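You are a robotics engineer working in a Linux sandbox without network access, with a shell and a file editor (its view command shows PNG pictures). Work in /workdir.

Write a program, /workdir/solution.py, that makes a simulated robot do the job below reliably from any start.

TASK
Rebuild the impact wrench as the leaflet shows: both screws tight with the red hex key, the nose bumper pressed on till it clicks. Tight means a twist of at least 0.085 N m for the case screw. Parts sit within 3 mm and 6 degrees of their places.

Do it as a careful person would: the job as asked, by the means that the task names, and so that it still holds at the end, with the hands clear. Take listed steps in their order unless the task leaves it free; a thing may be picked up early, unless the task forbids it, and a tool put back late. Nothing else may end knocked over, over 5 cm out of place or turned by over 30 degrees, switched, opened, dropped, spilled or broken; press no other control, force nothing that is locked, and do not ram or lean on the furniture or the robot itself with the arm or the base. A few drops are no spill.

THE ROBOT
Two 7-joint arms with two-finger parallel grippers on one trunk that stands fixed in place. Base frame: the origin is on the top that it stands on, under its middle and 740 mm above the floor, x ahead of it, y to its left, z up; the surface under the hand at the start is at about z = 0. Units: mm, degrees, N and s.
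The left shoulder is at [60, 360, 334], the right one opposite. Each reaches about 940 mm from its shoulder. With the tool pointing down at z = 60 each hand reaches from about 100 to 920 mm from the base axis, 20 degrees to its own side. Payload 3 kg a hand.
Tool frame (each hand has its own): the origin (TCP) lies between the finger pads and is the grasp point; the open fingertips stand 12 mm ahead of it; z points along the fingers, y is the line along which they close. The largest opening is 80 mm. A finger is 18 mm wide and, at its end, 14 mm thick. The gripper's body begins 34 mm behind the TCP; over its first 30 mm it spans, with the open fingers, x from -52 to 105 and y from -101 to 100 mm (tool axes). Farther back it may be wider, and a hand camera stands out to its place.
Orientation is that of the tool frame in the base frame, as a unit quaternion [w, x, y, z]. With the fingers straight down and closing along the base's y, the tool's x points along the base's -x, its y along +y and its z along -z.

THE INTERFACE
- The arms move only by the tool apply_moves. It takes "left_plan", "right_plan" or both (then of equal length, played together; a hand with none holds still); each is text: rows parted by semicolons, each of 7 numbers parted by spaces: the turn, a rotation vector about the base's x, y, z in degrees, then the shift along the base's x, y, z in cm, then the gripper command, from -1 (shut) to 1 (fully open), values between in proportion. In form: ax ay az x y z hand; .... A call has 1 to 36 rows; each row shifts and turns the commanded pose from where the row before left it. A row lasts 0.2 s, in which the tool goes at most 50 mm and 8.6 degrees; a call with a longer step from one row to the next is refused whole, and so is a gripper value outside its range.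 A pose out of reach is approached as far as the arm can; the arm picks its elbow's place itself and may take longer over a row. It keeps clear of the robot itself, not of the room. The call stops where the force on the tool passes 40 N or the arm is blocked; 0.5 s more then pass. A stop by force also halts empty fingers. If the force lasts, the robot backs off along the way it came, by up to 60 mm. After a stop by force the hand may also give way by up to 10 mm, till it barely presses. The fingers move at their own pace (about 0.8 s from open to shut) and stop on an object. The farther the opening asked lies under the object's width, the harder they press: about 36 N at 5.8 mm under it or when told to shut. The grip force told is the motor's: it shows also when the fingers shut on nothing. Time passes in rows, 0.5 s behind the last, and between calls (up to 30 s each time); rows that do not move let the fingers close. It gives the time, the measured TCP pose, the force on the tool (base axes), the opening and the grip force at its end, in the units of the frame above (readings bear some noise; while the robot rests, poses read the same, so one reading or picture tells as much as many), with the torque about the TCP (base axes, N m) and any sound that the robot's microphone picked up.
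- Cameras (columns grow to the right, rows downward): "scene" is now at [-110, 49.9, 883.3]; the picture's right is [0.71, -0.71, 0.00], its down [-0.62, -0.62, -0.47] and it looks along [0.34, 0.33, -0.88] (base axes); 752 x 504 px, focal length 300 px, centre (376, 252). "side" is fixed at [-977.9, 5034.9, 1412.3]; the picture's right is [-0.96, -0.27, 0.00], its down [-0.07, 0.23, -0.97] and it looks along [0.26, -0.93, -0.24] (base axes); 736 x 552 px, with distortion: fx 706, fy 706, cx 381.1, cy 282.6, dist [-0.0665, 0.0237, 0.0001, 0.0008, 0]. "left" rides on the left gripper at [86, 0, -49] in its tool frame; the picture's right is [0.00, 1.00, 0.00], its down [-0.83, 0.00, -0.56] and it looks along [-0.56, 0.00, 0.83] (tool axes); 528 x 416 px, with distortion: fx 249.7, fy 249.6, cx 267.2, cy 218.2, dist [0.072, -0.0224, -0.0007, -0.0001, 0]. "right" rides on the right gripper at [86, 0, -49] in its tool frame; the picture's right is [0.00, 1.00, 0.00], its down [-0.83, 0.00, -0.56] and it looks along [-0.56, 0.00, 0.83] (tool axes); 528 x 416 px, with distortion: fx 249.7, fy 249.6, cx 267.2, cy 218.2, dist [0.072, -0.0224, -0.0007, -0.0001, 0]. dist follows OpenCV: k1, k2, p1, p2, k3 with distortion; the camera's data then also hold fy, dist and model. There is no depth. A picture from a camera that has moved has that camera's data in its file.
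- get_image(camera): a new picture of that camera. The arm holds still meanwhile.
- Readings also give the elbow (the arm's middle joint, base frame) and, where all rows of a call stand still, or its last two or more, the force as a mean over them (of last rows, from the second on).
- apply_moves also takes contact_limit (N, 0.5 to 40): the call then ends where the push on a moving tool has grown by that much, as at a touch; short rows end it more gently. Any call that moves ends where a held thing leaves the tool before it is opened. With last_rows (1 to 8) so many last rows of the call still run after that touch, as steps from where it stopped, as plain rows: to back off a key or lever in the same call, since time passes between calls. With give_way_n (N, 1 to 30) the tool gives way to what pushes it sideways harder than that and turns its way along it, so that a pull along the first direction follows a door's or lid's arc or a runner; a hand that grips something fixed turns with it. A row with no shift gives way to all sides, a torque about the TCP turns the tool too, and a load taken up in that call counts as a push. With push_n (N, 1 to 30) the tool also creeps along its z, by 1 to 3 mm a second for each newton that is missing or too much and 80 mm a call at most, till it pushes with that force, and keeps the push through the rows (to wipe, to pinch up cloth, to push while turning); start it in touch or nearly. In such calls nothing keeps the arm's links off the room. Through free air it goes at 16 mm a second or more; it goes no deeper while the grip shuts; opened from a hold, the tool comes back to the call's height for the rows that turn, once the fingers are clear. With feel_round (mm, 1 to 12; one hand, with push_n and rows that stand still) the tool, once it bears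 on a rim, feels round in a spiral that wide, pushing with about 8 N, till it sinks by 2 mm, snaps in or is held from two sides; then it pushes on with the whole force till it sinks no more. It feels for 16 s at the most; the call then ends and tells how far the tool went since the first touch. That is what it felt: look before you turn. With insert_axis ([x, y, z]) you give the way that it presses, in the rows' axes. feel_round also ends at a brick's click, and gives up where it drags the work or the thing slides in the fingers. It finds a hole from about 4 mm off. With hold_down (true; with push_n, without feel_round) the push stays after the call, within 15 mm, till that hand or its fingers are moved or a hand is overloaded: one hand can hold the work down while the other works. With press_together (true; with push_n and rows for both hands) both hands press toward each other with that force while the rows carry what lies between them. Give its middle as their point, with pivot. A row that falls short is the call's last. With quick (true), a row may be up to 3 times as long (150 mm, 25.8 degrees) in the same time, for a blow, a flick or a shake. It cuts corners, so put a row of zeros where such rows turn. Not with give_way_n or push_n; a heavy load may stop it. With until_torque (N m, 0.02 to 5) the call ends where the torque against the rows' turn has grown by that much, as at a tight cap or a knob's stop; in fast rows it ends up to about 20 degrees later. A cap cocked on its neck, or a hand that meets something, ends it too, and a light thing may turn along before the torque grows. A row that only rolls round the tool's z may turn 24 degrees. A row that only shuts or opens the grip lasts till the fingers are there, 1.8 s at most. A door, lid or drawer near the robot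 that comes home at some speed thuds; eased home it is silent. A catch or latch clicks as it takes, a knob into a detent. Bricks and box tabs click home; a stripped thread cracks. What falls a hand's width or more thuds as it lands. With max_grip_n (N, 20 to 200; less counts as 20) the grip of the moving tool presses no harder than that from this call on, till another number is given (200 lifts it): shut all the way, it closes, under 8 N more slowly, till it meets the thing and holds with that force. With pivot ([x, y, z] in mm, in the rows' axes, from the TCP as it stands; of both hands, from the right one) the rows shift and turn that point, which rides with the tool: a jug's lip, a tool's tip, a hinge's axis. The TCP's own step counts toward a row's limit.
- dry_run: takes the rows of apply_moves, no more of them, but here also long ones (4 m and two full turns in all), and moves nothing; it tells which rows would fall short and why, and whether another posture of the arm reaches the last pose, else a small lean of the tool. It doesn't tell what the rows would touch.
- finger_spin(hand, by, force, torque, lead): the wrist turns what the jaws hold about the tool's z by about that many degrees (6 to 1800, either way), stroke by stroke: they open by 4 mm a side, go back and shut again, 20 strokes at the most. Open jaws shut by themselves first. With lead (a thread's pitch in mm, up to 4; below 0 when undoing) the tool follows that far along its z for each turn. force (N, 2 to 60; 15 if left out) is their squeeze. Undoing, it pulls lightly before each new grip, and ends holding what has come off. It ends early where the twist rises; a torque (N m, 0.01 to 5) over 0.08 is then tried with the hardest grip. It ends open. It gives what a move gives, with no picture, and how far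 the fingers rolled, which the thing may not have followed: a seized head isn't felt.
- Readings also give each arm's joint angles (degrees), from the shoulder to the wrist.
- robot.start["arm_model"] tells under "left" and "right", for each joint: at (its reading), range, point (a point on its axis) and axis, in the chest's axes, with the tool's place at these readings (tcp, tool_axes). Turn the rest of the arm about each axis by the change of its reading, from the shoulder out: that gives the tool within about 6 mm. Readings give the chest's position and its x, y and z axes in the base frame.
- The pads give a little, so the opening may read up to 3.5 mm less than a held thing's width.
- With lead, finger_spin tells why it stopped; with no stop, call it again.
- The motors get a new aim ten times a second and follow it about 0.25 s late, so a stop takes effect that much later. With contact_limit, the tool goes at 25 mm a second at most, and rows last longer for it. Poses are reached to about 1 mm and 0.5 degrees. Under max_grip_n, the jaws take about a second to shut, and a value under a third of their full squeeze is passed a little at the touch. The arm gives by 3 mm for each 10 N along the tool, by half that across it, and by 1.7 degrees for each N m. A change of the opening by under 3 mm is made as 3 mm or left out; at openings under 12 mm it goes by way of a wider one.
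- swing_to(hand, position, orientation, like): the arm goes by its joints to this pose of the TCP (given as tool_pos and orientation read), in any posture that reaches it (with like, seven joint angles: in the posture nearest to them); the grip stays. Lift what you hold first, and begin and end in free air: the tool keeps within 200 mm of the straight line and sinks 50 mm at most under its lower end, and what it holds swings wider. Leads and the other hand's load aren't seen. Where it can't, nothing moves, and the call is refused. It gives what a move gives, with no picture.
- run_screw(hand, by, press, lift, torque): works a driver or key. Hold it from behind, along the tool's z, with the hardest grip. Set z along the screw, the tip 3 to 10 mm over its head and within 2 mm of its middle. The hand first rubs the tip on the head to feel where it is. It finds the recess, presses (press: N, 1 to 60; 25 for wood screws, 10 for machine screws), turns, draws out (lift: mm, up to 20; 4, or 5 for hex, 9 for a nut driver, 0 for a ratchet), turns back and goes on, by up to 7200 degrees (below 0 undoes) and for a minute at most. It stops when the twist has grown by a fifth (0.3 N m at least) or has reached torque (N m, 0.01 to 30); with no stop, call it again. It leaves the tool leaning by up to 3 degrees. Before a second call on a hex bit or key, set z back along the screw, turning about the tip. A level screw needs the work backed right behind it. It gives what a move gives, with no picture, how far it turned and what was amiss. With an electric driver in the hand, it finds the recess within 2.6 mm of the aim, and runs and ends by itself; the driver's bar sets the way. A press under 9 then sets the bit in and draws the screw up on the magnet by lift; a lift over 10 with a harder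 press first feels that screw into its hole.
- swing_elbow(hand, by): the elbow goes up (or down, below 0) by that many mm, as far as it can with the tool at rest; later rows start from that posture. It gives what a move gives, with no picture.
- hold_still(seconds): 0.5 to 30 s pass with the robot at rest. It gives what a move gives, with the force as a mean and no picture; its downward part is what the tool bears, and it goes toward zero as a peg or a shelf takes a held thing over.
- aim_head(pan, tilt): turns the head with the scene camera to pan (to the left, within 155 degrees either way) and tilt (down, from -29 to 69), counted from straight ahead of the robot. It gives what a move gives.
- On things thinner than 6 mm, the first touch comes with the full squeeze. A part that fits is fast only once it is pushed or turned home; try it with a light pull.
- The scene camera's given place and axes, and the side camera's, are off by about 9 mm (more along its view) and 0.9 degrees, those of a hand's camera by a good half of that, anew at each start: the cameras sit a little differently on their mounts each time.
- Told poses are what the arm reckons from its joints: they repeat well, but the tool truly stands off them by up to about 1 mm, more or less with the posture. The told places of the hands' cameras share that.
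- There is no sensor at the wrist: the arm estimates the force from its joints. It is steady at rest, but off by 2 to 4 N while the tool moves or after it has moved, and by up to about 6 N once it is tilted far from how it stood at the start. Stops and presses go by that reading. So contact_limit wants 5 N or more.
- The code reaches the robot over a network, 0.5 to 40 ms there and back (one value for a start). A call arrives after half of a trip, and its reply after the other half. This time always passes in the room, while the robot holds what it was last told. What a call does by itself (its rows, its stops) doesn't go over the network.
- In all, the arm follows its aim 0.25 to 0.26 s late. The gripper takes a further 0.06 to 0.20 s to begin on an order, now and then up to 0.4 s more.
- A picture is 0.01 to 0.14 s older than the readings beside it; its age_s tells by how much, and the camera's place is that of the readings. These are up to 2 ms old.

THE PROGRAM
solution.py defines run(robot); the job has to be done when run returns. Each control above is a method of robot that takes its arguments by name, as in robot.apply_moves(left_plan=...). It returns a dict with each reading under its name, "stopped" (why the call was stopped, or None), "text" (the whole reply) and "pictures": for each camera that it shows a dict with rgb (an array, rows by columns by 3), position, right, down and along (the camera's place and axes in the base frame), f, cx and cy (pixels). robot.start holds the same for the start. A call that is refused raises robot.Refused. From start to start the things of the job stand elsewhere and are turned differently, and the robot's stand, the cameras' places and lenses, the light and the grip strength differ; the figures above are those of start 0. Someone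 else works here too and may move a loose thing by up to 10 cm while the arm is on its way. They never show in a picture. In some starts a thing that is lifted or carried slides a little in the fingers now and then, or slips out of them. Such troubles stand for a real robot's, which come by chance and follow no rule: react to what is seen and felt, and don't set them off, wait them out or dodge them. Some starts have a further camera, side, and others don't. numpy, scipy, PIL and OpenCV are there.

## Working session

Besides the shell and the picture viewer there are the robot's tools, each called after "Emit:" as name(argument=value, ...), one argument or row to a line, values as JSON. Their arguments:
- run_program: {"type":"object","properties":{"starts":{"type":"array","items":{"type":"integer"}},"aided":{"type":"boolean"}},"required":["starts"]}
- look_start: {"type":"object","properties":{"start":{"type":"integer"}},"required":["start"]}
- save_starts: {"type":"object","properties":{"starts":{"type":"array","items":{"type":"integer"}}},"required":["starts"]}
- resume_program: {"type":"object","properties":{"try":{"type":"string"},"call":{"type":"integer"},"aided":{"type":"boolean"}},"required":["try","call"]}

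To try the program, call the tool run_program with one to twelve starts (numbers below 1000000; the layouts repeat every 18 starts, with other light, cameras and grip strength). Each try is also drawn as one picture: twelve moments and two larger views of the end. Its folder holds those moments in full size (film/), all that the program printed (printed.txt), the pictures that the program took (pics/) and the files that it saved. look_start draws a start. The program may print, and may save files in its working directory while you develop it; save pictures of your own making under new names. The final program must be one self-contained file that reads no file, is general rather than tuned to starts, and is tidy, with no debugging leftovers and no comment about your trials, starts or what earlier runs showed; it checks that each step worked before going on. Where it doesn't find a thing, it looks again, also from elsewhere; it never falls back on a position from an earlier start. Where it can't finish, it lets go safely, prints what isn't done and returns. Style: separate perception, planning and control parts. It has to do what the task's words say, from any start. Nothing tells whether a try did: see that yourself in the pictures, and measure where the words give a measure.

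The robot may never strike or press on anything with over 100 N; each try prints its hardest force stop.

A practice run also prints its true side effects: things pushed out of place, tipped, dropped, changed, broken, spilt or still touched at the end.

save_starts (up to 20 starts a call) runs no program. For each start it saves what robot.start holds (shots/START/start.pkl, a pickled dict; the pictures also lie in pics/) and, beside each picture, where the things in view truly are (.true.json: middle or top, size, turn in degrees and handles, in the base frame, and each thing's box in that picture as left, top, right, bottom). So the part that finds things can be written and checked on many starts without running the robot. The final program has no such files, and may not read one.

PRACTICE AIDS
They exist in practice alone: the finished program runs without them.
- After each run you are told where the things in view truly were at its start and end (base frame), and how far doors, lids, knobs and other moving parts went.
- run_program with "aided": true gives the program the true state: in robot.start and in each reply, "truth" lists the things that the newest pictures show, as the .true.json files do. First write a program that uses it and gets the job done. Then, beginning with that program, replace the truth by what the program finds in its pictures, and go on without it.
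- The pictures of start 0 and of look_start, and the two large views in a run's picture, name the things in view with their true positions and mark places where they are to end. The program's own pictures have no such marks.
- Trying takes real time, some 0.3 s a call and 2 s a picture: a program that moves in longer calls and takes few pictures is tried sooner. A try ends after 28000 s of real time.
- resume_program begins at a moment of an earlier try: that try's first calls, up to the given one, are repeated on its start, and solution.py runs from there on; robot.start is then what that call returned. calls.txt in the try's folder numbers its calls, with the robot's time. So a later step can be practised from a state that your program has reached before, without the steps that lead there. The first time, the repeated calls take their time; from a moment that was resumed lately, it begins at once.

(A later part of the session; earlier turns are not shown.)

```bash
cd /workdir && cat src/c_vision.py; cat dev/trace.py dev/x_cut.py dev/x_keydrop.py dev/pre.py
```

```text
# =============================================================================
# Perception
# =============================================================================

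MOUNT = pose((86, 0, -49.3), (0, -34.23, 0)) @ pose(turn=(0, 0, 90))
BENCH = np.array([(0, -560), (760, 680)])


def nudged(where, values):
    """A pose shifted by the first three values, and turned about its origin by the other three."""
    matrix = pose(where[:3, 3] + values[:3], values[3:6])
    matrix[:3, :3] = matrix[:3, :3] @ where[:3, :3]
    return matrix


class Camera:
    """What has been learnt of a hand's camera: how it sits off its mount, and how it shows the bench's wood."""

    def __init__(self):
        self.offset = np.zeros(6)
        self.wood = None


class View:
    """One picture of a hand's camera, with its lens and the pose of the hand."""

    def __init__(self, picture, source, gap):
        self.source, self.gap = source, gap
        axes = np.array([picture["right"], picture["down"], picture["along"]], float).T
        self.told = pose(picture["position"], Rotation.from_matrix(axes).as_rotvec(degrees=True))
        self.tool = self.told @ inverse(MOUNT)
        self.screens = [(fingers_shape(gap), self.tool)]
        self.focal = np.array([picture["f"], picture.get("fy", picture["f"])], float)
        self.centre = np.array([picture["cx"], picture["cy"]], float)
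        self.dist = np.array(picture.get("dist", np.zeros(5)), float)
        self.rgb = np.asarray(picture["rgb"], np.float32)
        self.size = np.array(self.rgb.shape[1::-1])
        slopes = [ndimage.gaussian_filter(self.rgb, (0.8, 0.8, 0), order=order) for order in ((0, 1, 0), (1, 0, 0))]
        self.slopes = np.concatenate(slopes, 2)
        self.painted = {}

    @property
    def camera(self):
        return self.camera_at(self.source.offset)

    def camera_at(self, offset):
        return self.told @ pose(offset[:3], offset[3:6])

    @cached_property
    def colours(self):
        """Each pixel's redness, yellowness and lightness against the wood of the bench."""
        logs = np.log(cv2.GaussianBlur(self.rgb, (0, 0), 0.7) + 4)
        colours = np.dstack([logs[..., 0] - logs[..., 1], logs[..., 1] - logs[..., 2], logs[..., 1]])
        if self.source.wood is None:
            pixels = self.project(lattice(range(150, 500, 10), range(-450, 550, 10), [0]))
            self.source.wood = np.median(sample(colours, pixels[self.inside(pixels)]), 0)
        colours = colours - self.source.wood
        wooden = length(colours[..., :2]) < 0.05
        return colours - (0, 0, np.median(colours[wooden, 2]) if wooden.mean() > 0.03 else 0)

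    @cached_property
    def clear(self):
        """One for the pixels that show something other than the fingers."""
        mask = np.ones(self.rgb.shape[:2], np.uint8)
        for shape, where in self.screens:
            for solid in shape.solids:
                hull = cv2.convexHull(self.project(moved(where, solid.corners())).astype(np.int32))
                cv2.fillConvexPoly(mask, hull, 0)
        return cv2.erode(mask, np.ones((7, 7)), borderValue=0)

    def cells(self, points):
        """The rows and columns at which points show, or the nearest on the picture's border."""
        return tuple(np.moveaxis(np.clip(self.project(points) + 0.5, 0, self.size - 1).astype(int), -1, 0)[::-1])

    def shows(self, points):
        return self.clear[self.cells(points)] > 0

    def likeness(self, paint, points):
        """How like a paint the picture is where points show, and whether they do show."""
        if paint not in self.painted:
            self.painted[paint] = (paint.likeness(self.colours) * self.clear).astype(np.float32)
        cells = self.cells(points)
        return self.painted[paint][cells], self.clear[cells]

    def pixels(self, points):
        """Where points, given in the camera's frame, show in the picture."""
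        depth = np.maximum(points[..., 2], 1.0)
        x, y = points[..., 0] / depth, points[..., 1] / depth
        k1, k2, p1, p2, k3 = self.dist
        r2 = np.minimum(x * x + y * y, 2.5)
        swell = 1 + r2 * (k1 + r2 * (k2 + r2 * k3))
        bent = [x * swell + 2 * p1 * x * y + p2 * (r2 + 2 * x * x), y * swell + p1 * (r2 + 2 * y * y) + 2 * p2 * x * y]
        return np.stack(bent, -1) * self.focal + self.centre

    def project(self, points):
        return self.pixels(moved(inverse(self.camera), points))

    def inside(self, pixels, margin=4):
        return np.all((pixels >= margin) & (pixels < self.size - margin), -1)

    def trusted(self, old, new):
        """A pose as this view has measured it, but at its old distance if the view is too flat to tell that."""
        ray = new[:3, 3] - self.camera[:3, 3]
        level = ray * (1, 1, 0) / length(ray[:2])
        doubt = np.clip((np.degrees(np.arctan2(length(ray[:2]), -ray[2])) - 52) / 12, 0, 1)
        return shifted(new, doubt * ((old - new)[:3, 3] @ level) * level)

    def contrast(self, pixels, normals):
        """How fast the colour changes across edges at these pixels."""
        slopes = sample(self.slopes, pixels)
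        return length(slopes[..., :3] * normals[..., :1] + slopes[..., 3:] * normals[..., 1:])


def steady(views):
    """The last of a camera's views, with only the edges that stay put: those of the fingers and of what they hold."""
    view = copy(views[-1])
    view.slopes = np.median([each.slopes for each in views], 0)
    return view


def sample(image, pixels):
    """The picture's values at pixels that need not be whole."""
    x = np.clip(pixels[..., 0], 0, image.shape[1] - 1.001)
    y = np.clip(pixels[..., 1], 0, image.shape[0] - 1.001)
    i, j = y.astype(int), x.astype(int)
    u, v = (x - j).astype(np.float32), (y - i).astype(np.float32)
    if image.ndim == 3:
        u, v = u[..., None], v[..., None]
    upper, lower = (image[row, j] * (1 - u) + image[row, j + 1] * u for row in (i, i + 1))
    return upper * (1 - v) + lower * v


@dataclass
class Sighting:
    """A shape in a view. place(values) is its pose in the camera's frame; screens may hide it."""
    view: View
    shape: Shape
    place: object
    screens: list = field(default_factory=list)

    def edges(self, values):
        """The visible edge points in the shape's frame, with their pixels and normals."""
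        place = self.place(values)
        points, tangents = self.shape.edges(inverse(place)[:3, 3])
        ahead = moved(place, points)
        pixels = self.view.pixels(ahead)
        run = self.view.pixels(moved(place, points + 0.1 * tangents)) - pixels
        keep = self.view.inside(pixels) & (ahead[:, 2] > 20)
        keep &= length(run) > 0.03 * self.view.focal[0] / np.maximum(ahead[:, 2], 20)
        for screen, where in self.screens:
            into = inverse(where) @ self.view.camera
            keep &= ~screen.hides(moved(into, ahead), into[:3, 3])
        normals = run[keep, ::-1] * (1, -1) / length(run[keep])[:, None]
        return points[keep], pixels[keep], normals


def nearest_edges(view, pixels, normals, reach):
    """For each pixel, how far along its normal the picture has an edge, and a weight for that edge."""
    steps = np.arange(-reach - 1, reach + 1.01, 0.5)
    across = pixels[:, None] + steps[:, None] * normals[:, None]
    aside = normals[:, None, ::-1] * (0.7, -0.7)
    strength = (view.contrast(across + aside, normals[:, None]) + view.contrast(across - aside, normals[:, None])) / 2
    left, middle, right = strength[:, :-2], strength[:, 1:-1], strength[:, 2:]
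    merit = np.where((middle >= left) & (middle > right), middle, 0) * np.exp(-(steps[1:-1] / reach) ** 2)
    rows, best = np.arange(len(pixels)), merit.argmax(1)
    a, b, c = left[rows, best], middle[rows, best], right[rows, best]
    offsets = steps[1:-1][best] + 0.25 * (a - c) / np.minimum(a - 2 * b + c, -1e-6)
    found = merit[rows, best] > 0
    return np.where(found, offsets, 0), found * b * b / (b * b + 25)


@dataclass
class Fit:
    values: np.ndarray
    match: float
    count: int

    @property
    def support(self):
        """How many more of the edge points lie on edges than would by chance."""
        return (self.match - 0.2) * self.count


def fit_edges(sightings, start, sigmas, prior=None, reaches=(3, 2, 1.5, 1.5)):
    """Adjust the values till the shapes' edges lie on the pictures' edges, within sigmas of the prior."""
    values = np.array(start, float)
    prior = values.copy() if prior is None else np.array(prior, float)
    stiffness = np.diag(1 / np.square(np.array(sigmas, float)))
    for reach in reaches:
        rows, offsets, weights = [], [], []
        for sighting in sightings:
            points, pixels, normals = sighting.edges(values)
            beside = [sighting.view.pixels(moved(sighting.place(values + 0.01 * unit), points))
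                      for unit in np.eye(len(values))]
            rows.append((((np.array(beside) - pixels) * normals).sum(-1) / 0.01).T)
            offset, weight = nearest_edges(sighting.view, pixels, normals, reach)
            offsets.append(offset)
            weights.append(weight)
        rows, offsets, weights = np.concatenate(rows), np.concatenate(offsets), np.concatenate(weights)
        step = np.zeros(len(values))
        for _ in range(4):
            trust = weights / (1 + ((offsets - rows @ step) / (0.35 * reach)) ** 2) / 2.0
            normal = rows.T @ (rows * trust[:, None]) + stiffness
            step = np.linalg.solve(normal, rows.T @ (trust * offsets) + stiffness @ (prior - values))
        values += step
    agree = weights * np.exp(-((offsets - rows @ step) / 1.0) ** 2)
    return Fit(values, float(agree.mean()) if len(agree) else 0.0, len(agree))


def best_overlay(sighting, starts, shifts, liking=1.0):
    """Of all the starting values, each with all the shifts, the one that puts the edges on the most contrast."""
    view, best, most = sighting.view, np.array(starts[0], float), 0
    for values in np.array(starts, float):
        points, _, normals = (column[::2] for column in sighting.edges(values))
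        place = sighting.place(values)
        axes = np.array([sighting.place(values + unit)[:3, 3] - place[:3, 3] for unit in np.eye(6)[:3]])
        pixels = view.pixels(moved(place, points) + (shifts @ axes)[:, None])
        contrast = np.minimum(view.contrast(pixels, normals), 12) * view.inside(pixels, 0)
        merits = liking * contrast.sum(1) / (len(points) + 10)
        if merits.max() > most:
            best, most = np.r_[values[:3] + shifts[merits.argmax()], values[3:]], merits.max()
    return best


def paint_share(views, paint, points):
    """How like a paint the pictures are, on the whole, at each set of points. Also how much of each set shows."""
    total = shown = 0
    for view in views:
        likeness, shows = view.likeness(paint, points)
        total, shown = total + likeness, shown + shows
    seen = shown > 0
    return (total / np.maximum(shown, 1)).sum(-1) / np.maximum(seen.sum(-1), 1), seen.mean(-1)


def colour_match(views, shape, spots, yaw):
    """How well the pictures' colours agree with a shape that stands at each of the spots, from 0 to 1."""
    match, turn = 0, standing((0, 0, 0), yaw)
    for patch in shape.patches:
        inside, seen = paint_share(views, patch.paint, spots[:, None] + moved(turn, patch.inside))
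        outside, _ = paint_share(views, patch.paint, spots[:, None] + moved(turn, patch.outside))
        match += (inside - outside) * np.minimum(1, 1.5 * seen) / len(shape.patches)
    return match


def likely_poses(views, shape, level, count, area=BENCH):
    """The upright poses on a level at which the pictures' colours are most like a shape's."""
    spots = lattice(*(np.arange(low, high, shape.step) for low, high in area.T), [level])
    first = shape.patches[0]
    spots = spots[paint_share(views, first.paint, spots[:, None] + first.inside[:1])[0] > 0.25]
    if not len(spots):
        return []
    matches = np.array([colour_match(views, shape, spots, yaw) for yaw in shape.yaws])
    yaws, matches = np.array(shape.yaws)[matches.argmax(0)], matches.max(0)
    poses = []
    while len(poses) < count and matches.max() > 0.2:
        best = matches.argmax()
        poses.append(standing(spots[best], yaws[best]))
        matches[length(spots - spots[best]) < max(15, 0.8 * shape.reach)] = 0
    return poses


def square(half, step):
    """Level shifts that cover a square."""
    ticks = np.arange(-half, half + 0.01, step)
    return lattice(ticks, ticks, [0])


def measure(view, shape, guess, screens, span, turns=(0,), rise=0.01, tilt=0.01, by_colour=False):
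    """The pose near a guess at which a shape fits a picture best, and how well its edges match there.

    It is looked for within span sideways, at each of the turns; rise and tilt tell how far else it may be off.
    """
    shifts, spin, fits = square(span, max(0.8, span / 10)), 5 if len(shape.turns) > 1 else 0.01, []
    liking = 0.3 + np.maximum(0, colour_match([view], shape, guess[:3, 3] + shifts, yaw_of(guess))) if by_colour else 1
    screens = view.screens + screens
    for look in shape.looks:
        sighting = Sighting(view, look, lambda values: inverse(view.camera) @ nudged(guess, values), screens)
        start = best_overlay(sighting, [(0, 0, 0, 0, 0, turn) for turn in turns], shifts, liking)
        fits.append(fit_edges([sighting], start, (span, span, rise, tilt, tilt, spin), np.r_[np.zeros(5), start[5]]))
    fit = max(fits, key=lambda fit: fit.match)
    return nudged(guess, fit.values), fit.match * min(1, fit.count / 25)


def judge(views, shape, guess, screens, span, turns):
    """The pose near a guess at which a shape stands, and how sure that is by edges and colours, from 0 to 1."""
    top = moved(guess, shape.patches[0].inside)
    showing = sorted(views, key=lambda view: length(view.camera[:3, 3] - top[0]) + 500 * (1 - view.shows(top).mean()))
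    fits = [measure(view, shape, guess, screens, span, turns, by_colour=True) for view in showing[:2] if shape.curves]
    where, match = max(fits, key=lambda fit: fit[1], default=(guess, 0.6))
    return where, match * colour_match(views, shape, where[None, :3, 3], yaw_of(where))[0]

# ---- development only: logging
import pickle,time,functools
np.set_printoptions(precision=1,suppress=True,linewidth=170)
LOG=open('log.txt','w'); STATE=dict(n=0,tag='',depth=0,t=0)
def log(*a): print('%6.1f'%STATE['t'],'  '*STATE['depth'],*a,file=LOG,flush=True)
def brief(x):
    if isinstance(x,np.ndarray) and x.shape==(4,4): return '<%.1f %.1f %.1f y%.1f t%.1f>'%(*x[:3,3],yaw_of(x),min(tilt_of(x),180-tilt_of(x)))
    if isinstance(x,Thing): return x.kind.name.split()[-1]+brief(x.pose)
    if isinstance(x,Kind): return x.name
    if isinstance(x,Hand): return x.side
    if isinstance(x,Reach): return 'Reach(%s %s hover%.0f c%.0f q%s)'%(x.side,brief(x.tool),length(x.hover[:3,3]-x.tool[:3,3]),x.cost,x.joints.round())
    if isinstance(x,Seat): return 'seat'+brief(x.pose)
    if isinstance(x,Shape): return 'shape'
    if isinstance(x,dict): return 'reply'
    if isinstance(x,(list,tuple)): return '['+' '.join(map(brief,x))+']'
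    if isinstance(x,float): return '%.2f'%x
    return str(x)[:90]
def traced(cls,*names):
    for name in names:
        def wrap(f,name=name):
            def g(self,*a,**k):
                log('>',name,*map(brief,a)); STATE['depth']+=1; old=STATE['tag']; STATE['tag']=name+''.join('_'+x.kind.name.split()[-1] for x in [(y.load and y.load.thing) if isinstance(y,Hand) else y for y in a] if isinstance(x,Thing))[:12]
                try: r=f(self,*a,**k)
                except Exception as e: log('!!',name,repr(e)); raise
                finally: STATE['depth']-=1; STATE['tag']=old
                if r is not None: log('<',name,brief(r))
                return r
            return g
        if hasattr(cls,name): setattr(cls,name,wrap(getattr(cls,name)))
_call=Link.call
def call(self,name,**k):
    STATE['n']+=1
    try: r=_call(self,name,**k)
    except Exception as e: log('#%d'%STATE['n'],name,'REFUSED',str(e)[:300]); raise
    R=self.readings; STATE['t']=R['time']
    side=k.get('hand') or ('left' if 'left_plan' in k else 'right' if 'right_plan' in k else None)
    if name=='get_image':
        d={a:b for a,b in R.items() if a not in('pictures',)}; d['pic']=r['pictures'][k['camera']]; d['cam']=k['camera']; d.update(STATE.get('extra',lambda:{})())
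        pickle.dump(d,open('%04d_%s.pkl'%(STATE['n'],STATE['tag']),'wb'))
    elif name=='dry_run':
        if 'short' in r['text']: log('#%d dry'%STATE['n'],r['text'][:260].replace('\n',' | '))
    elif side:
        rest=[l for l in r['text'].split('\n') if not l.startswith(('chest','head','left_','right_','time','left m','right m','left j','right j'))]
        w,x,y,z=R[side+'_orientation']; T=pose(R[side+'_tool_pos'],Rotation.from_quat([x,y,z,w]).as_rotvec(degrees=True))
        log('#%d'%STATE['n'],name[:5],side[0],brief(T),'F',np.array(R[side+'_contact_force']),'gap',R[side+'_finger_gap'],{a:b for a,b in k.items() if a not in('hand','left_plan','right_plan','position','orientation','like','insert_axis')} or '',
            'dq%.0f'%np.abs(np.array(k['like'])-R[side+'_joint angles']).max() if 'like' in k else '',' | '.join(rest).replace('the force on the tool changed by as much as was asked','TOUCH').split('; the commanded pose')[0][:500])
    return r
Link.call=call
traced(Mover,'take','grasp','make_room','set_down','bring','insert','let_go','draw_out','put','lay_down','pass_over','take_fallen','stand_up')
traced(Worker,'fit','tighten','return_key','survey','calibrate','search','press_bumper','true_anvil')
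traced(Eyes,'find','aim','seated','drive')
KINDS={k.name:k for k in COUNTS}
def truth_of(kind,where):
    T=[t for t in STATE['link'].readings.get('truth',[]) if t['name']==kind.name]
    if not T: return ''
    c=moved(where,(0,0,kind.height/2)); t=min(T,key=lambda t:length(c-t['centre']))
    return 'err%s yaw%.0f tilt%.0f'%(c-t['centre'],wrapped(yaw_of(where)-t['yaw'],180)*bool(kind.period),t['tilt'])
def wrapf(name,after):
    f=globals()[name]
    def g(*a,**k):
        r=f(*a,**k); after(r,*a,**k); return r
    globals()[name]=g
def wrapm(cls,name,after):
    f=getattr(cls,name)
    def g(*a,**k):
        r=f(*a,**k); after(r,*a,**k); return r
    setattr(cls,name,g)
NAMES={k.shape:k for k in COUNTS}
def _m(r,view,shape,guess,*a,**k):
    if not STATE.get('quiet'): log('measure',NAMES[shape].name if shape in NAMES else 'fixture','m%.2f'%r[1],np.roll(way_between(guess,r[0]),3),truth_of(NAMES[shape],r[0]) if shape in NAMES else brief(r[0]))
wrapf('measure',_m)
wrapm(Eyes,'correct_grip',lambda f,e,view,hand:log('grip m%.2f'%f.match,f.values,truth_of(hand.load.kind,view.tool@inverse(hand.load.grip))))
wrapm(Eyes,'refind_grip',lambda f,e,views,hand:log('REGRIP m%.2f'%f.match,f.values,truth_of(hand.load.kind,views[-1].tool@inverse(hand.load.grip))))
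wrapm(Eyes,'true_camera',lambda r,e,views:log('camera',r,views[0].source.offset,brief(e.bench.plate)))
_stock=Eyes.take_stock
def stock(self,*a):
    old=list(self.bench.things); STATE['quiet']=True; r=_stock(self,*a); STATE['quiet']=False
    for t in old:
        if t not in self.bench.things: log('STOCK -',brief(t))
    for t in self.bench.things:
        if t not in old: log('STOCK +',brief(t),truth_of(t.kind,t.pose) if old else '')
    if r: log('LEADS',brief(r))
    return r
Eyes.take_stock=stock
_init=Worker.__init__
def init(w,robot):
    _init(w,robot); STATE['link']=w.link; STATE['w']=w
    STATE['extra']=lambda:dict(things=[(t.kind.name,t.pose.copy(),t.fitted) for t in w.bench.things],held={s:(h.load.kind.name,h.load.grip.copy(),copy(h.load.thing.pose)) for s,h in w.hands.items() if h.load},
        fixtures={n:w.bench.fixtures[globals()[n]] for n in ('JIG','RACK','LEAFLET','STAND') if globals()[n] in w.bench.fixtures},cams={s:(c.offset.copy(),c.wood) for s,c in w.eyes.cameras.items()})
Worker.__init__=init
for _c in (Trouble,Gone):
    def _i(self,*a,_o=_c.__init__): _o(self,*a); type(self) is Refusal or print('t%.0f #%d'%(STATE['t'],STATE['n']),type(self).__name__,self)
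    _c.__init__=_i

def true_thing(kind,where):
    T=[t for t in STATE['link'].readings.get('truth',[]) if t['name']==kind.name]
    c=moved(where,(0,0,kind.height/2))
    return min(T,key=lambda t:length(c-t['centre'])) if T else None
def _lined(target,w,hand,seat,*_):
    kind=hand.load.kind; t=true_thing(kind,hand.held_pose); v=STATE.get('view'); y0=STATE.get('y0')
    if t and seat.landmark and seat.base is not RACK and y0 is not None:
        err=moved(v.tool@inverse(hand.load.grip),(0,0,kind.height/2))-t['centre']; goal=target@inverse(hand.load.grip)
        spots=[np.array((285,y0,0))+d for d in ([PIN_RADIUS*heading(a) for a in PIN_BEARINGS] if kind is GEAR else [(0,41,0),(0,-41,0)] if kind in(SCREW,KEY) else [(0,0,0)])]
        miss=min(((goal[:3,3]-err-s)[:2] for s in spots),key=length); R=target[:2,:2]
        log('MISS',kind.name.split()[-1],hand.side[0],'%.2f'%length(miss),'tool %.2f %.2f'%tuple(R.T@miss),'grip %.2f %.2f'%tuple(R.T@-err[:2]),'tilt %.1f'%t['tilt'])
wrapm(Mover,'line_up',_lined)
def _looked(v,e,hand):
    STATE['view']=v
    for t in STATE['link'].readings.get('truth',[]):
        if t['name']=='thrust washer' and 'y0' not in STATE: STATE['y0']=round((t['centre'][1]+125)/50)*50
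wrapm(Eyes,'look',_looked)

wrapm(Planner,'level_way',lambda r,p,hand,way:log('LEVEL',r and len(r),len(way),'dq%.0f'%np.abs(way[-1]-hand.joints).max()))
wrapm(Planner,'way',lambda r,p,hand,joints:hand.load and log('WAY',len(r),(joints-hand.joints).round()))

class _Cut(BaseException): pass
_c2=Link.call
def _call2(self,name,**k):
    if STATE['t']>1500: raise _Cut()
    return _c2(self,name,**k)
Link.call=_call2
_run=run
def run(robot):
    try: _run(robot)
    except _Cut: print('cut')

# development: after the assembly, let the key fall on its way several times and bring it home
def _dropkey(w,rng):
    seat=w.bench.resolve(SCREW_HEADS[rng.integers(2)]); hand=w.fetch(KEY,seat)
    a=hand.pose[:3,3]; share=rng.uniform(0.25,1.0); b=seat.pose[:3,3]+(0,0,170)
    reach=w.planner.placing(hand.side,hand.load.thing,hand.load.grip,seat)
    w.park(w.hands[OTHER[hand.side]],reach.park)
    hand.glide(raised(hand.pose,share*(b-a)[2]+30)); d=(b-a)*(1,1,0)
    hand.glide(shifted(hand.pose,share*d+np.r_[rng.normal(0,12,2),0]-50*d/length(d))); hand.load=None; d=d/length(d)*rng.uniform(0.3,2)
    rows='; '.join('0 0 %.1f %.2f %.2f 0 %.2f'%(rng.uniform(-4,4),d[0],d[1],(KEY.width+6)/40-1) for _ in range(5))
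    w.link.call('apply_moves',**{hand.side+'_plan':rows}); hand.opening=KEY.width+6
    print('t%.0f DROP at'%STATE['t'],brief(hand.pose)); return hand.pose
def _keytest(w):
    rng=np.random.default_rng(STATE['n'])
    for k in range(5):
        state=[]
        def step():
            if not state:
                state.append(1); raise Gone(KEY,_dropkey(w,rng))
            w.return_key()
        w.persist(step); print('t%.0f key home'%STATE['t'])
_steps=Worker.steps
Worker.steps=lambda w:_steps(w)[:13]+[('key test',partial(_keytest,w))]
_stock2=Eyes.take_stock
def _st(self,views,*a):
    T=[t for t in STATE['link'].readings.get('truth',[]) if t['name']=='red hex key']
    if T and KEY in self.bench.carried: log('TRUE KEY',T[0]['centre'],T[0]['yaw'],T[0]['tilt'])
    return _stock2(self,views,*a)
Eyes.take_stock=_st
for f in ('src/a_head.py','src/b_shapes.py','src/b_parts.py','src/c_vision.py','src/c_eyes.py','src/d_plan.py','dev/vis.py'): exec(open('/workdir/'+f).read())
KINDS={k.name:k for k in COUNTS}
def tpose(t): return standing((*t['centre'][:2],t['foot_top_z'][0]),t['yaw'] if KINDS[t['name']].period else 0)
def truths(V):
    T={}
    for v in V:
        for t in v.d.get('truth',[]):
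            if not any(length(np.subtract(t['centre'],o['centre']))<5 for o in T.setdefault(t['name'],[])): T[t['name']].append(t)
    return T
exec(open('/workdir/dev/vis2.py').read())
KINDS.update({k.name:k for k in FALLEN[::-1]})
```

```bash
cd /workdir && cat src/b_parts.py; sed -n 1,106p src/a_head.py | grep -n "class \|def " ; cat dev/lg.sh dev/kl.sh; cat dev/vis.py dev/vis2.py | head -70
```

```text
# =============================================================================
# The parts of the job
# =============================================================================

STEEL = Paint((-0.22, -0.34, -0.1), (-0.12, -0.19, 0.9))
SLATE = Paint((-0.23, -0.38, -0.9), (-0.12, -0.22, 0.0))
BLACK = Paint((-0.25, -0.35, -3.0), (0.05, 0.03, -0.65))
GREY = Paint((-0.25, -0.38, -3.0), (-0.04, -0.11, 0.9))
DULL = Paint((-0.25, -0.38, -3.0), (0.03, -0.02, -0.35))
PAPER = Paint((-0.2, -0.3, -0.2), (-0.08, -0.12, 0.8))
BRASS = Paint((-0.1, 0.25, -0.6), (0.12, 1.5, 0.8))
BLUE = Paint((-1.5, -1.5, -1.5), (-0.24, -0.48, 0.3))
TEAL = Paint((-0.42, -0.42, -1.0), (-0.26, -0.24, 0.2))
ORANGE = Paint((0.15, 0.05, -0.7), (0.5, 0.45, 0.6))
PURPLE = Paint((0.1, -1.0, -1.0), (0.5, -0.5, 0.2))
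RED = Paint((0.3, -0.35, -2.5), (3.0, -0.02, 0.3))

PIN_RADIUS, PIN_BEARINGS, HOLE_RADIUS = 13.5, (0, 120, 240), 41.0
PLATE_HEIGHT, BOARD_HEIGHT, RACK_HEIGHT = 70.0, 12.0, 46.0
PLATE_HOLES = (0, HOLE_RADIUS, -1), (0, -HOLE_RADIUS, -1)
KEY_HOLE, SCREW_HOLES = (0, 0, 4), ((0, 75, 4), (0, 125, 4))


def turned(tubes, rims, paint, inside, outside, flanks=()):
    """A round shape of tubes. Its edges and its patch of colour are level circles (radius, z)."""
    patch = Patch(paint, rings(*inside), rings(*outside))
    return Shape(tubes, [circle(radius, z) for radius, z in rims], flanks, [patch])


def hammer_shape():
    body = Tube(25.8, 0, 20, 7.4)
    solids, edges = [body], [circle(25.6, 19.6), circle(7.4, 19.4), circle(25.8, 0.3)]
    for side in (0, 180):
        lug = np.array([14 * heading(side - 23.5)] + [25.3 * heading(side + a) for a in np.linspace(-23.5, 23.5, 5)]
                       + [14 * heading(side + 23.5)])[:, :2]
        solids.append(Prism(lug, 20, 27))
        edges += border(lug, 26.9)
    return Shape(solids, edges, [body], [Patch(STEEL, rings((12, 20), (21, 20)), rings((35, 12)))],
                 turns=range(-90, 90, 10))


def anvil_shape():
    wings, square = rectangle(5.5, 23.6), rectangle(6.3, 6.3)
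    collar, shaft = Tube(11, 0, 7.3), Tube(9.25, 7.3, 35.3)
    edges = border(wings, 7.3) + border(wings, 0.2) + border(square, 48.2) + uprights(square, 35.3, 48)
    edges += [circle(11, 0.2), circle(9.25, 35.3)]
    patch = Patch(BLACK, np.r_[lattice([0], [0], [5, 25, 42]), lattice([0], [-20, -13, 13, 20], [4])],
                  np.r_[lattice([-17, 17], [-17, 0, 17], [3]), lattice([0], [-31, 31], [3])])
    solids = [Prism(wings, 0, 7.3), Prism(square, 35.3, 49), collar, shaft]
    return Shape(solids, edges, [shaft], [patch], range(0, 180, 12), (-10, -5, 0, 5, 10))


def drive_shape():
    """The end of the anvil that stands out of the case, in the anvil's frame."""
    square = rectangle(6.3, 6.3)
    edges = border(square, 48.8) + uprights(square, 35.3, 48) + [circle(9.25, 35.3)]
    return Shape([Prism(square, 35.3, 49), Tube(9.25, 30, 35.3)], edges, turns=range(-45, 45, 5))


def case_shape():
    solids, flanks = [Tube(31, 0, 77), Tube(16, 77, 91, 10.2)], [Tube(31, 2, 70)]
    rims = (30.9, 76.9), (31.1, 73.1), (31, 1.2), (16, 79.5), (16.1, 90.6), (9.95, 91.1)
    edges = [circle(radius, z) for radius, z in rims]
    for side in (1, -1):
        at = (HOLE_RADIUS * side, 0)
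        solids += [Tube(7.4, 0, 59.6, at=at), Prism(rectangle(6, 7.4, (35 * side, 0)), 0, 59.6)]
        edges += [circle(7.35, 59.9, at, (-90 * side, 180 - 90 * side)), circle(3.05, 59.4, at, count=24)]
        edges += [line((31 * side, y, 59.9), (*at[:1], y, 59.9)) for y in (7.35, -7.35)]
        flanks.append(Tube(7.35, 2, 56, at=at))
    patch = Patch(STEEL, rings((25, 78), (13, 90)), rings((50, 75)))
    return Shape(solids, edges, flanks, [patch], turns=range(-90, 90, 6))


def screw_shape():
    edges = [circle(4.65, 71.8), circle(4.7, 65.9), circle(2.75, 71.9), circle(2.6, 0.2)]
    patch = Patch(BLACK, np.r_[lattice([0], [0], [69, 62, 55]), rings((2.5, 70), count=4)], rings((10, 70)))
    return Shape([Tube(4.9, 66, 71.8), Tube(2.9, 0, 66)], edges, [Tube(4.8, 66.5, 71.3), Tube(2.9, 1, 65)], [patch])


def key_shape():
    edges = [line((-33, y, 114.2), (33, y, 114.2), 20) for y in (7.05, -7.05)] + [circle(2.6, 0.2, count=40)]
    edges += [line((x, -4, z), (x, 4, z), 20) for x in (37.4, -37.4) for z in (115.3, 100.2)]
    patch = Patch(RED, lattice([0, -16, 16, -32, 32], [-2, 2], [112]),
                  np.r_[lattice([-25, 0, 25], [-17, 17], [112]), lattice([-47, 47], [0], [112])])
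    return Shape([Prism(rectangle(37.6, 7.3), 100.2, 114.4), Tube(2.7, 0, 101)], edges, [Tube(2.85, 1, 80)], [patch],
                 range(0, 180, 10), (-6, -3, 0, 3, 6))


def plate_shape():
    """The motor's plate with its three pins and two screw holes; its top is at z = 0."""
    middle, ear = 33.8, 8.8
    spread = np.degrees(np.arccos((middle - ear) / HOLE_RADIUS))
    pins = [Tube(2.4, 0, 12, at=PIN_RADIUS * heading(angle)[:2]) for angle in PIN_BEARINGS]
    solids, edges = [Tube(5.2, 0, 10), Tube(middle, -8, 0)] + pins, []
    for side in (90, 270):
        hole = HOLE_RADIUS * heading(side)
        solids.append(Tube(ear, -8, 0, 3.7, hole[:2]))
        edges += [circle(middle, -0.2, arc=(side + spread, side + 180 - spread)), circle(3.75, 0, hole[:2]),
                  circle(ear, -0.2, hole[:2], (side - spread, side + spread))]
        edges += [line(middle * heading(angle) - (0, 0, 0.2), hole + ear * heading(angle) - (0, 0, 0.2))
                  for angle in (side - spread, side + spread)]
    return Shape(solids, edges, turns=(-1, 0, 1))


def jig_shape():
    """The wrench's motor, grip and battery, clamped on their board, in the frame of the plate."""
    board = rectangle(110, 60, (60, 0))
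    solids = [Prism(board, -70, -58), Tube(32, -58, -8), Prism(rectangle(56, 18, (78, 0)), -58, -21),
              Prism(rectangle(13, 8, (55, 0)), -58, -13), Prism(rectangle(13, 30, (145.5, 0)), -58, -8),
              Prism(rectangle(3, 23, (103, 0)), -58, -16), Prism(rectangle(3, 45, (103, 0)), -58, -52)]
    patches = [Patch(STEEL, rings((22, 0), (29, 0)), np.r_[rings((56, 0)), lattice([-41], [-15, 0, 15], [0])]),
               Patch(PURPLE, lattice([140, 151], [-22, 0, 22], [-8]), lattice([145], [-44, 44], [-8]))]
    edges = PLATE.curves + border(board, -58)
    return Shape(solids + PLATE.solids, edges, [], patches, range(0, 360, 8), range(-8, 9, 2))


def rack_shape():
    """The block that holds the key and the screws, in the frame of the key's hole."""
    block = rectangle(18, 85, (0, 60))
    patches = [Patch(TEAL, lattice([11, -11], [10, -18, 40, 100, 138], [46]),
                     np.r_[lattice([-32, 32], [-10, 60, 130], [46]), lattice([-8, 8], [-37, 157], [46])]),
               Patch(RED, rings((2, 116), count=4), lattice([0], [120], [116]))]
    edges = border(block, 46) + [circle(4, 46, hole[:2]) for hole in (KEY_HOLE, *SCREW_HOLES)]
    return Shape([Prism(block, 0, 46), Prism(rectangle(12, 107, (0, 60)), 0, 6)], edges, [], patches,
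                 range(0, 360, 6), range(-4, 5, 2))


def leaflet_shape():
    """The leaflet leans back from its foot; its frame is at the middle of that edge."""
    lean = np.array([[1, 0, 0], [0, 1, 0], [0.51, 0, 1]])
    across = [0, -200, -150, -100, -50, 50, 100, 150, 200]
    patches = [Patch(PAPER, lattice([0], across, [8, 20]) @ lean, lattice([-10, -22], across, [0])),
               Patch(PAPER, *(lattice([0], [-half, half], [8, 30, 60]) @ lean for half in (202, 222)))]
    steps = [Prism(rectangle(96.5 - 8.5 * step, 210, (96.5 + 8.5 * step, 0)), 0, 33.2 * (step + 1))
             for step in range(8)]
    return Shape(steps, patches=patches, yaws=range(-30, 31, 2))


def pads_shape(gap):
    """The edges of the black finger pads that the hand's camera sees, in the tool frame."""
    runs = [((8.1, 2.5, 9.9), (8.1, 9, 9.9), 9), ((8.1, 9.7, 9), (8.1, 9.7, -5), 12),
            ((6, 8.1, -6), (-7, 8.1, -6), 12), ((-8.1, 1.5, -6), (-8.1, 7.5, -6), 8)]
    edges = [line(*(np.add(end, (0, gap / 2, 0)) * (1, side, 1) for end in ends), count)
             for *ends, count in runs for side in (1, -1)]
    return Shape([Tube(1, -100, -99)], edges)


def fingers_shape(gap):
    """What the fingers hide from the hand's camera, in the tool frame."""
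    pieces = [(9, 0, 12, -10, 11), (10, 2, 18, -18, 8), (10, 6, 28, -28, -8), (10, 12, 40, -45, -20)]
    return Shape([Prism(rectangle(half_x, (outer - inner) / 2, (0, side * (gap + inner + outer) / 2)), low, high)
                  for half_x, inner, outer, low, high in pieces for side in (1, -1)])


PLATE = plate_shape()
JIG, RACK, LEAFLET, DRIVE = jig_shape(), rack_shape(), leaflet_shape(), drive_shape()
STAND = Shape([Tube(14, 0, 15), Prism(rectangle(12, 34), 0, 5)])


@dataclass(eq=False)
class Kind:
    """A kind of loose part. Its frame is at the middle of its foot."""
    name: str
    shape: Shape
    width: float            # across the place where it is gripped
    floor: float            # how far above its foot the fingertips stay
    period: float = 0       # the turn after which it looks the same; 0 if it is round
    level: float = 0        # the height of its foot where it waits
    sunk: float = 0         # how deep it stands in its holder there
    turns: tuple = ()       # the only bearings from which it can be gripped, if there are such
    swing: float = 0        # how far it may swing between the pads
    hold: float = 0         # how far along its x it is gripped
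    slide: float = 0        # how far off the middle of the pads it is best held
    creep: float = 1        # how readily it shifts between the pads in use
    part: "Kind" = None     # for a part that has fallen over, its kind when it is upright
    handy: bool = False     # whether one hand is enough to stand it up again

    def __post_init__(self):
        self.fallen, self.part = self.part is not None, self.part or self
        self.height = self.shape.corners[:, 2].max()
        self.reach = self.shape.reach
        self.opening, self.release = self.width + (28 if len(self.turns) > 2 else 16), self.width + 8
        self.close_look = max(40, self.height + 12 - self.floor, self.sunk + 5)
        self.hovers = (max(120 - self.floor - self.level, self.close_look + 25), self.close_look + 25,
                       max(self.close_look, self.sunk + 20))


GEAR = Kind("planet gear",
            turned([Tube(7.8, 0, 9.7, 2.9)], [(2.5, 9.8), (7.55, 10.1)], BRASS, [(5, 9.5)], [(15, 5)]), 16.3, 1.5)
SPINDLE = Kind("ring gear spindle",
               turned([Tube(26.9, 0, 16.2), Tube(6.9, 16, 60.5), Tube(3.8, 60, 67.8)],
                      [(26.9, 16.2), (26.8, 1), (2.75, 68)],
                      SLATE, [(13, 16), (22, 16)], [(36, 8)], [Tube(6.8, 16, 60)]), 13.9, 36, swing=10)
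SEAT = Kind("spring seat",
            turned([Tube(17.9, 0, 2.7), Tube(10.4, 2.7, 12, 7.4)], [(17.85, 2.6), (10.3, 12.3), (7.2, 11.8)],
                   STEEL, [(14.5, 3), (9, 12)], [(25, 2)]), 21.4, 5)
SPRING = Kind("hammer spring",
              turned([Tube(16.1, 0, 20.4, 13)], [(15.95, 20.4), (12.85, 20.3), (16, 3.15)],
                     BLUE, [(14.5, 19), (14.5, 10)], [(25, 10)], [Tube(16, 2, 19)]), 33, 8)
HAMMER = Kind("striking hammer", hammer_shape(), 52, 3, 180)
ANVIL = Kind("square drive anvil", anvil_shape(), 18.4, 14, 180, swing=10)
WASHER = Kind("thrust washer",
              turned([Tube(17.8, 0, 3, 10.2)], [(17.7, 3.3), (10.2, 3.5)], ORANGE, [(14, 3)], [(24, 3), (4, 3)]),
              36, -3.5, level=12, sunk=4, swing=66)
CASE = Kind("hammer case", case_shape(), 32, 80.5, 180, swing=10)
SCREW = Kind("case screw", screw_shape(), 10, 63, level=4, sunk=42, swing=14, slide=3)
KEY = Kind("red hex key", key_shape(), 15, 98, 180, level=4, sunk=42, turns=(0, 180), swing=10, creep=3)
BUMPER = Kind("nose bumper",
              turned([Tube(21.3, 0, 11.6, 16.4)], [(21.35, 11.6), (16.1, 12), (21.2, 1.8)],
                     BLACK, [(19, 11), (19, 3)], [(29, 6), (5, 3)], [Tube(21, 0, 11)]), 43, 1.5)
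COUNTS = {GEAR: 3, SPINDLE: 1, SEAT: 1, SPRING: 1, HAMMER: 1, ANVIL: 1, WASHER: 1, CASE: 1, SCREW: 2, KEY: 1, BUMPER: 1}


def fallen(part, width, floor, shape, turns=(0, 180), handy=False):
    """The kind of a part as it lies after a fall."""
    return Kind(f"fallen {part.name}", shape, width, floor, 360 * bool(turns), turns=turns, part=part, handy=handy)


def fallen_screw():
    patch = Patch(BLACK, lattice([0], [0], [36, 3, 14, 25, 47, 58, 69]),
                  np.r_[lattice([0], [-9, 9], [10, 35, 60]), lattice([0], [0], [-7, 79])])
    whole = Shape(SCREW.shape.solids, SCREW.shape.curves, SCREW.shape.flanks, [patch])
    return fallen(SCREW, 6, 0.7, Fallen(whole, 88.3, 0, (0, 0, 36), turns=(-3, 0, 3, 177, 180, 183)), ASKEW)


def fallen_keys():
    """The key lies flat, is propped on one end of its handle, or stands on its handle."""
    neck = Tube(5.6, 83, 96)
    edges = [line((-31, y, z), (31, y, z), 20) for y in (6, -6) for z in (97, 115)] + [circle(2.6, 0.2, count=16)]
    edges += [line((x, y, 101), (x, y, 112)) for x in (37.4, -37.4) for y in (7.1, -7.1)] + [circle(4.5, 82, count=16)]
    edges += [line((x, -4, z), (x, 4, z)) for x in (37.4, -37.4) for z in (98.5, 114.5)]
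    whole = partial(Shape, [*KEY.shape.solids, neck], edges, [*KEY.shape.flanks, neck])
    flat = [Patch(DULL, lattice([0], [0], [65, 10, 25, 45, 78]), lattice([-10, 10], [0], [20, 45, 70])),
            Patch(RED, lattice([0, -15, 15, -32, 32], [0], [107]), lattice([-25, 25], [0], [88, 125]))]
    propped = [Patch(RED, lattice([-27, -34, -15, 0, 15], [0], [107]), lattice([-34], [-25, 25], [107])),
               Patch(DULL, lattice([0], [0], [10, 25, 40, 55]), lattice([0], [-10, 10], [15, 45]))]
    headlong = [Patch(RED, np.r_[lattice([0], [5], [100]), lattice([-33, -20, 20, 33], [-3, 3], [101])],
                      lattice([-32, 32], [-14, 14], [105]))]
    return [fallen(KEY, 6, 1, Fallen(whole(flat), 90, 90, (0, 0, 65)), ASKEW),
            fallen(KEY, 15, 60, Fallen(whole(propped), 69.5, 0, (-27, 0, 107))),
            fallen(KEY, 6, 80, Fallen(whole(headlong), 180, 90, (0, 0, 0), turns=range(-8, 9, 2)))]


def fallen_spindle():
    solids = SPINDLE.shape.solids
    patch = Patch(GREY, np.r_[lattice([0, -18], [0, -18, 18], [8]), lattice([0], [0], [40, 50, 60])],
                  np.r_[lattice([0], [-35, 35], [8]), lattice([0], [-16, 16], [45, 60])])
    whole = Shape(solids, [circle(26.9, 16.2), circle(26.9, 0), circle(3.8, 67.8)], solids[:2], [patch])
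    return fallen(SPINDLE, 54, 14, Fallen(whole, 115, 0, (0, 0, 8)))


def fallen_anvil():
    patch = Patch(BLACK, np.r_[lattice([0], [0], [20, 10, 30, 42]), lattice([0], [-20, -13, 13, 20], [4])],
                  np.r_[lattice([0], [-18, 18], [20, 30, 42]), lattice([0], [0], [-9, 57])])
    edges = ANVIL.shape.curves + uprights(rectangle(5.5, 23.6), 0, 7.3)
    whole = Shape(ANVIL.shape.solids, edges, ANVIL.shape.flanks, [patch])
    shape = Fallen(whole, 93.6, 0, (0, 0, 24), range(0, 360, 6), range(-12, 13, 4), (-13, -6.5, 6.5, 13))
    return fallen(ANVIL, ANVIL.width, 1, shape, handy=True)


def fallen_case():
    """The case can roll till one of its ears meets the bench, so only its round edges count."""
    patch = Patch(GREY, np.r_[lattice([0], [0], [45, 5, 88]), lattice([-26, 26], [0], [6, 70])],
                  np.r_[lattice([-32, 32], [0], [92]), lattice([-20, 20], [0], [-22]), lattice([0], [0], [112])])
    whole = Shape(CASE.shape.solids, CASE.shape.curves[:6], [Tube(31, 2, 72), Tube(16, 78, 90)], [patch])
    shape = Fallen(whole, 90, 90, (0, 0, 45), range(0, 360, 15), range(0, 360, 6))
    return replace(fallen(CASE, CASE.width, 19, shape, handy=True), hold=44.5)


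def on_its_rim(part, paint, radius, height, bore):
    """A round part that stands like a wheel."""
    tube, inner, outer = Tube(radius, 0, height, bore), 0.82 * radius, radius + 5.5
    inside = np.r_[lattice([-inner], [0], [height / 2]), lattice([0], [-inner, inner], [height / 2]),
                   lattice([-0.6 * radius], [-0.6 * radius, 0.6 * radius], [0.3 * height, 0.7 * height])]
    outside = np.r_[lattice([0], [-outer, outer], [0.2 * height, 0.8 * height]),
                    lattice([-inner], [0], [-0.6 * radius, height + 0.6 * radius])]
    edges = [circle(rim, z) for rim in (radius, bore) for z in (0, height)]
    whole = Shape([tube], edges, [tube], [Patch(paint, inside, outside)])
    shape = Fallen(whole, 90, 0, (0, 0, height / 2), range(0, 180, 15), range(-30, 31, 6))
    return fallen(part, part.width, max(1, radius - 8.7), shape, handy=True)


def upside_down(part, radius, floor):
    """A steel part that shows the flat underside of its widest tube."""
    patch = Patch(GREY, rings((10, 0), (radius - 3, 0)), rings((radius + 8, 0)))
    whole = Shape(part.shape.solids, [circle(radius, 0.6), circle(7.4, 0.4)], part.shape.flanks, [patch])
    return fallen(part, 2 * radius, floor, Fallen(whole, 180, 0, (0, 0, 0), (0,), (0,)), ())


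# The fingers turn a thin rod into line as they shut, so it can also be gripped askew.
ASKEW = (0, 180, 22, -22, 158, -158, 45, -45, 135, -135)
FALLEN = [fallen_screw(), *fallen_keys(), fallen_spindle(), fallen_anvil(), fallen_case(),
          on_its_rim(GEAR, BRASS, 7.95, 10, 2.6), on_its_rim(SPRING, BLUE, 15.9, 20.4, 13),
          on_its_rim(HAMMER, GREY, 25.8, 20, 7.4), on_its_rim(BUMPER, BLACK, 21.3, 11.8, 16.2),
          upside_down(HAMMER, 25.8, 13), upside_down(SEAT, 17.9, 4)]
19:class Trouble(Exception):
23:class Refusal(Trouble):
27:class Gone(Exception):
30:    def __init__(self, kind, place):
39:def pose(xyz=(0, 0, 0), turn=(0, 0, 0)):
47:def standing(xyz, yaw=0.0):
52:def pointing_down(xyz, yaw=0.0):
57:def shifted(matrix, by):
61:def raised(matrix, by):
65:def inverse(matrix):
69:def moved(matrix, points):
73:def turn_between(start, end):
78:def way_between(start, end):
83:def yaw_of(matrix):
88:def tilt_of(matrix):
92:def wrapped(angle, period=360.0):
96:def length(vector):
100:def apart(a, b):
105:def heading(angle):
#!/bin/bash
# lg.sh run t0 t1 [width]
grep -v -e '> park' -e swing -e '> aim' -e '< aim' -e '> find' -e '< find' -e '< take' -e '< grasp' -e '> bring' -e '< bring' -e '> insert' -e '< insert' -e 'let_go' -e '> seated' -e '< seated' -e '> take' -e '!! take' -e '!! fit' /workdir/runs/$1*/log.txt | awk -v a=${2:-0} -v b=${3:-99999} '$1>=a && $1<=b' | sed -e "s/'contact_limit'/cl/; s/  */ /g; s/'push_n'/push/; s/'feel_round'/feel/; s/the [a-z]* tool went since the first touch/went/; s/stopped in row [0-9]* ([a-z]* hand)//; s/apply //; s/measure /M /; s/\.0\b//g; s/\. / /g; s/stops so far: [0-9]*, the hardest at [0-9]* N//; s/{'by.*15}//; s/^ //; s/^\([0-9]*\)\.[0-9]/\1/; s/-0\([] >]\)/0\1/g; s/\[ /[/g; s/: TOUCH/T/" | cut -c1-${4:-170}
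#!/bin/bash
# kl.sh run t0 t1 : short log
bash /workdir/dev/lg.sh $1 $2 $3 ${4:-150} | grep -v -e WAY -e LEVEL -e ' M ' -e 'dry ' -e 'draw_out'
import pickle,glob,json,time,os,sys
def load(f,cams=None):
    f=sorted(glob.glob(f))[0]; d=pickle.load(open(f,'rb')); h=d['cam']
    v=View(d['pic'],cams[h] if cams else Camera(),d.get(h+'_finger_gap',79.9)); v.name=os.path.basename(f)[:-4]; v.d=d; return v
def overlay(items,out='/workdir/m.png',sc=4,cols=3,pad=12,cell=None):
    """items: (view, [pixel arrays], label)"""
    ims=[]
    for v,pxs,label in items:
        P=np.concatenate(pxs) if len(pxs) and sum(map(len,pxs)) else np.array([[0,0],v.size-1.])
        lo=np.clip(P.min(0)-pad,0,v.size-20).astype(int); hi=np.clip(P.max(0)+pad,lo+20,v.size).astype(int)
        k=sc if cell is None else cell/max(hi-lo)
        im=v.rgb[lo[1]:hi[1],lo[0]:hi[0],::-1]; im=(255*(im/255)**0.75).astype(np.uint8)
        im=cv2.resize(im,None,fx=k,fy=k,interpolation=cv2.INTER_CUBIC)
        for j,px in enumerate(pxs):
            for p in (px-lo+0.5)*k-0.5: cv2.circle(im,tuple(int(c) for c in np.round(p*8)),8,[(0,0,255),(0,255,0),(255,255,0),(255,0,255)][j%4],-1,cv2.LINE_AA,3)
        if v.size[0]==528: im=np.ascontiguousarray(im[::-1,::-1])
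        cv2.putText(im,label,(3,14),0,.45,(0,255,255)); ims.append(im)
    H=max(i.shape[0] for i in ims);W=max(i.shape[1] for i in ims); cols=min(cols,len(ims))
    M=np.zeros((H*((len(ims)+cols-1)//cols),W*cols,3),np.uint8)
    for k,i in enumerate(ims): M[(k//cols)*H:(k//cols)*H+i.shape[0],(k%cols)*W:(k%cols)*W+i.shape[1]]=i
    cv2.imwrite(out,M)
def drawn(v,shape,where,screens=()):
    pts,px,n=Sighting(v,shape,lambda x:inverse(v.camera)@where,v.screens[:1]+list(screens)).edges([]); o,w=nearest_edges(v,px,n,1.5); g=(w>.4)&(abs(o)<.8); return [px[~g],px[g]]
np.set_printoptions(precision=2,suppress=True,linewidth=170)
RUNS=sorted(glob.glob('/workdir/runs/021_*'))+['/workdir/runs/022_start28']+sorted(glob.glob('/workdir/runs/024_*'))
def scene(f):
    """view, eyes with bench as logged"""
    E=Eyes(None,Bench()); v=load(f,E.cameras); d=v.d
    for s,(o,w) in d['cams'].items(): E.cameras[s].offset=o; E.cameras[s].wood=w
    E.bench.fixtures={globals()[n]:p for n,p in d['fixtures'].items()}; E.bench.things=[Thing(KINDS[n],p,f) for n,p,f in d['things']]
    class H: side=d['cam']; load=None; gap=v.gap; pose=v.tool
    if H.side in d['held']: n,g,p=d['held'][H.side]; H.load=Load(Thing(KINDS[n],p),inverse(g))
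    E.look=lambda h:v
    return v,E,H
def full(v): return np.array([[12,12],[515,403.]])
ST0=pickle.load(open(sorted(glob.glob('/workdir/shots/*/start.pkl'))[0],'rb'))
class FH:
    def __init__(s,side,q): s.side=side; s.kinematics=Kinematics(ST0['arm_model'][side],ST0['chest position']); s.planner=ArmPlanner(s.kinematics); s.joints=np.array(q,float)
def planner_at(f):
    v,E,H=scene(f); return Planner({s:FH(s,v.d[s+'_joint angles']) for s in OTHER},E.bench),E.bench,v,H
```

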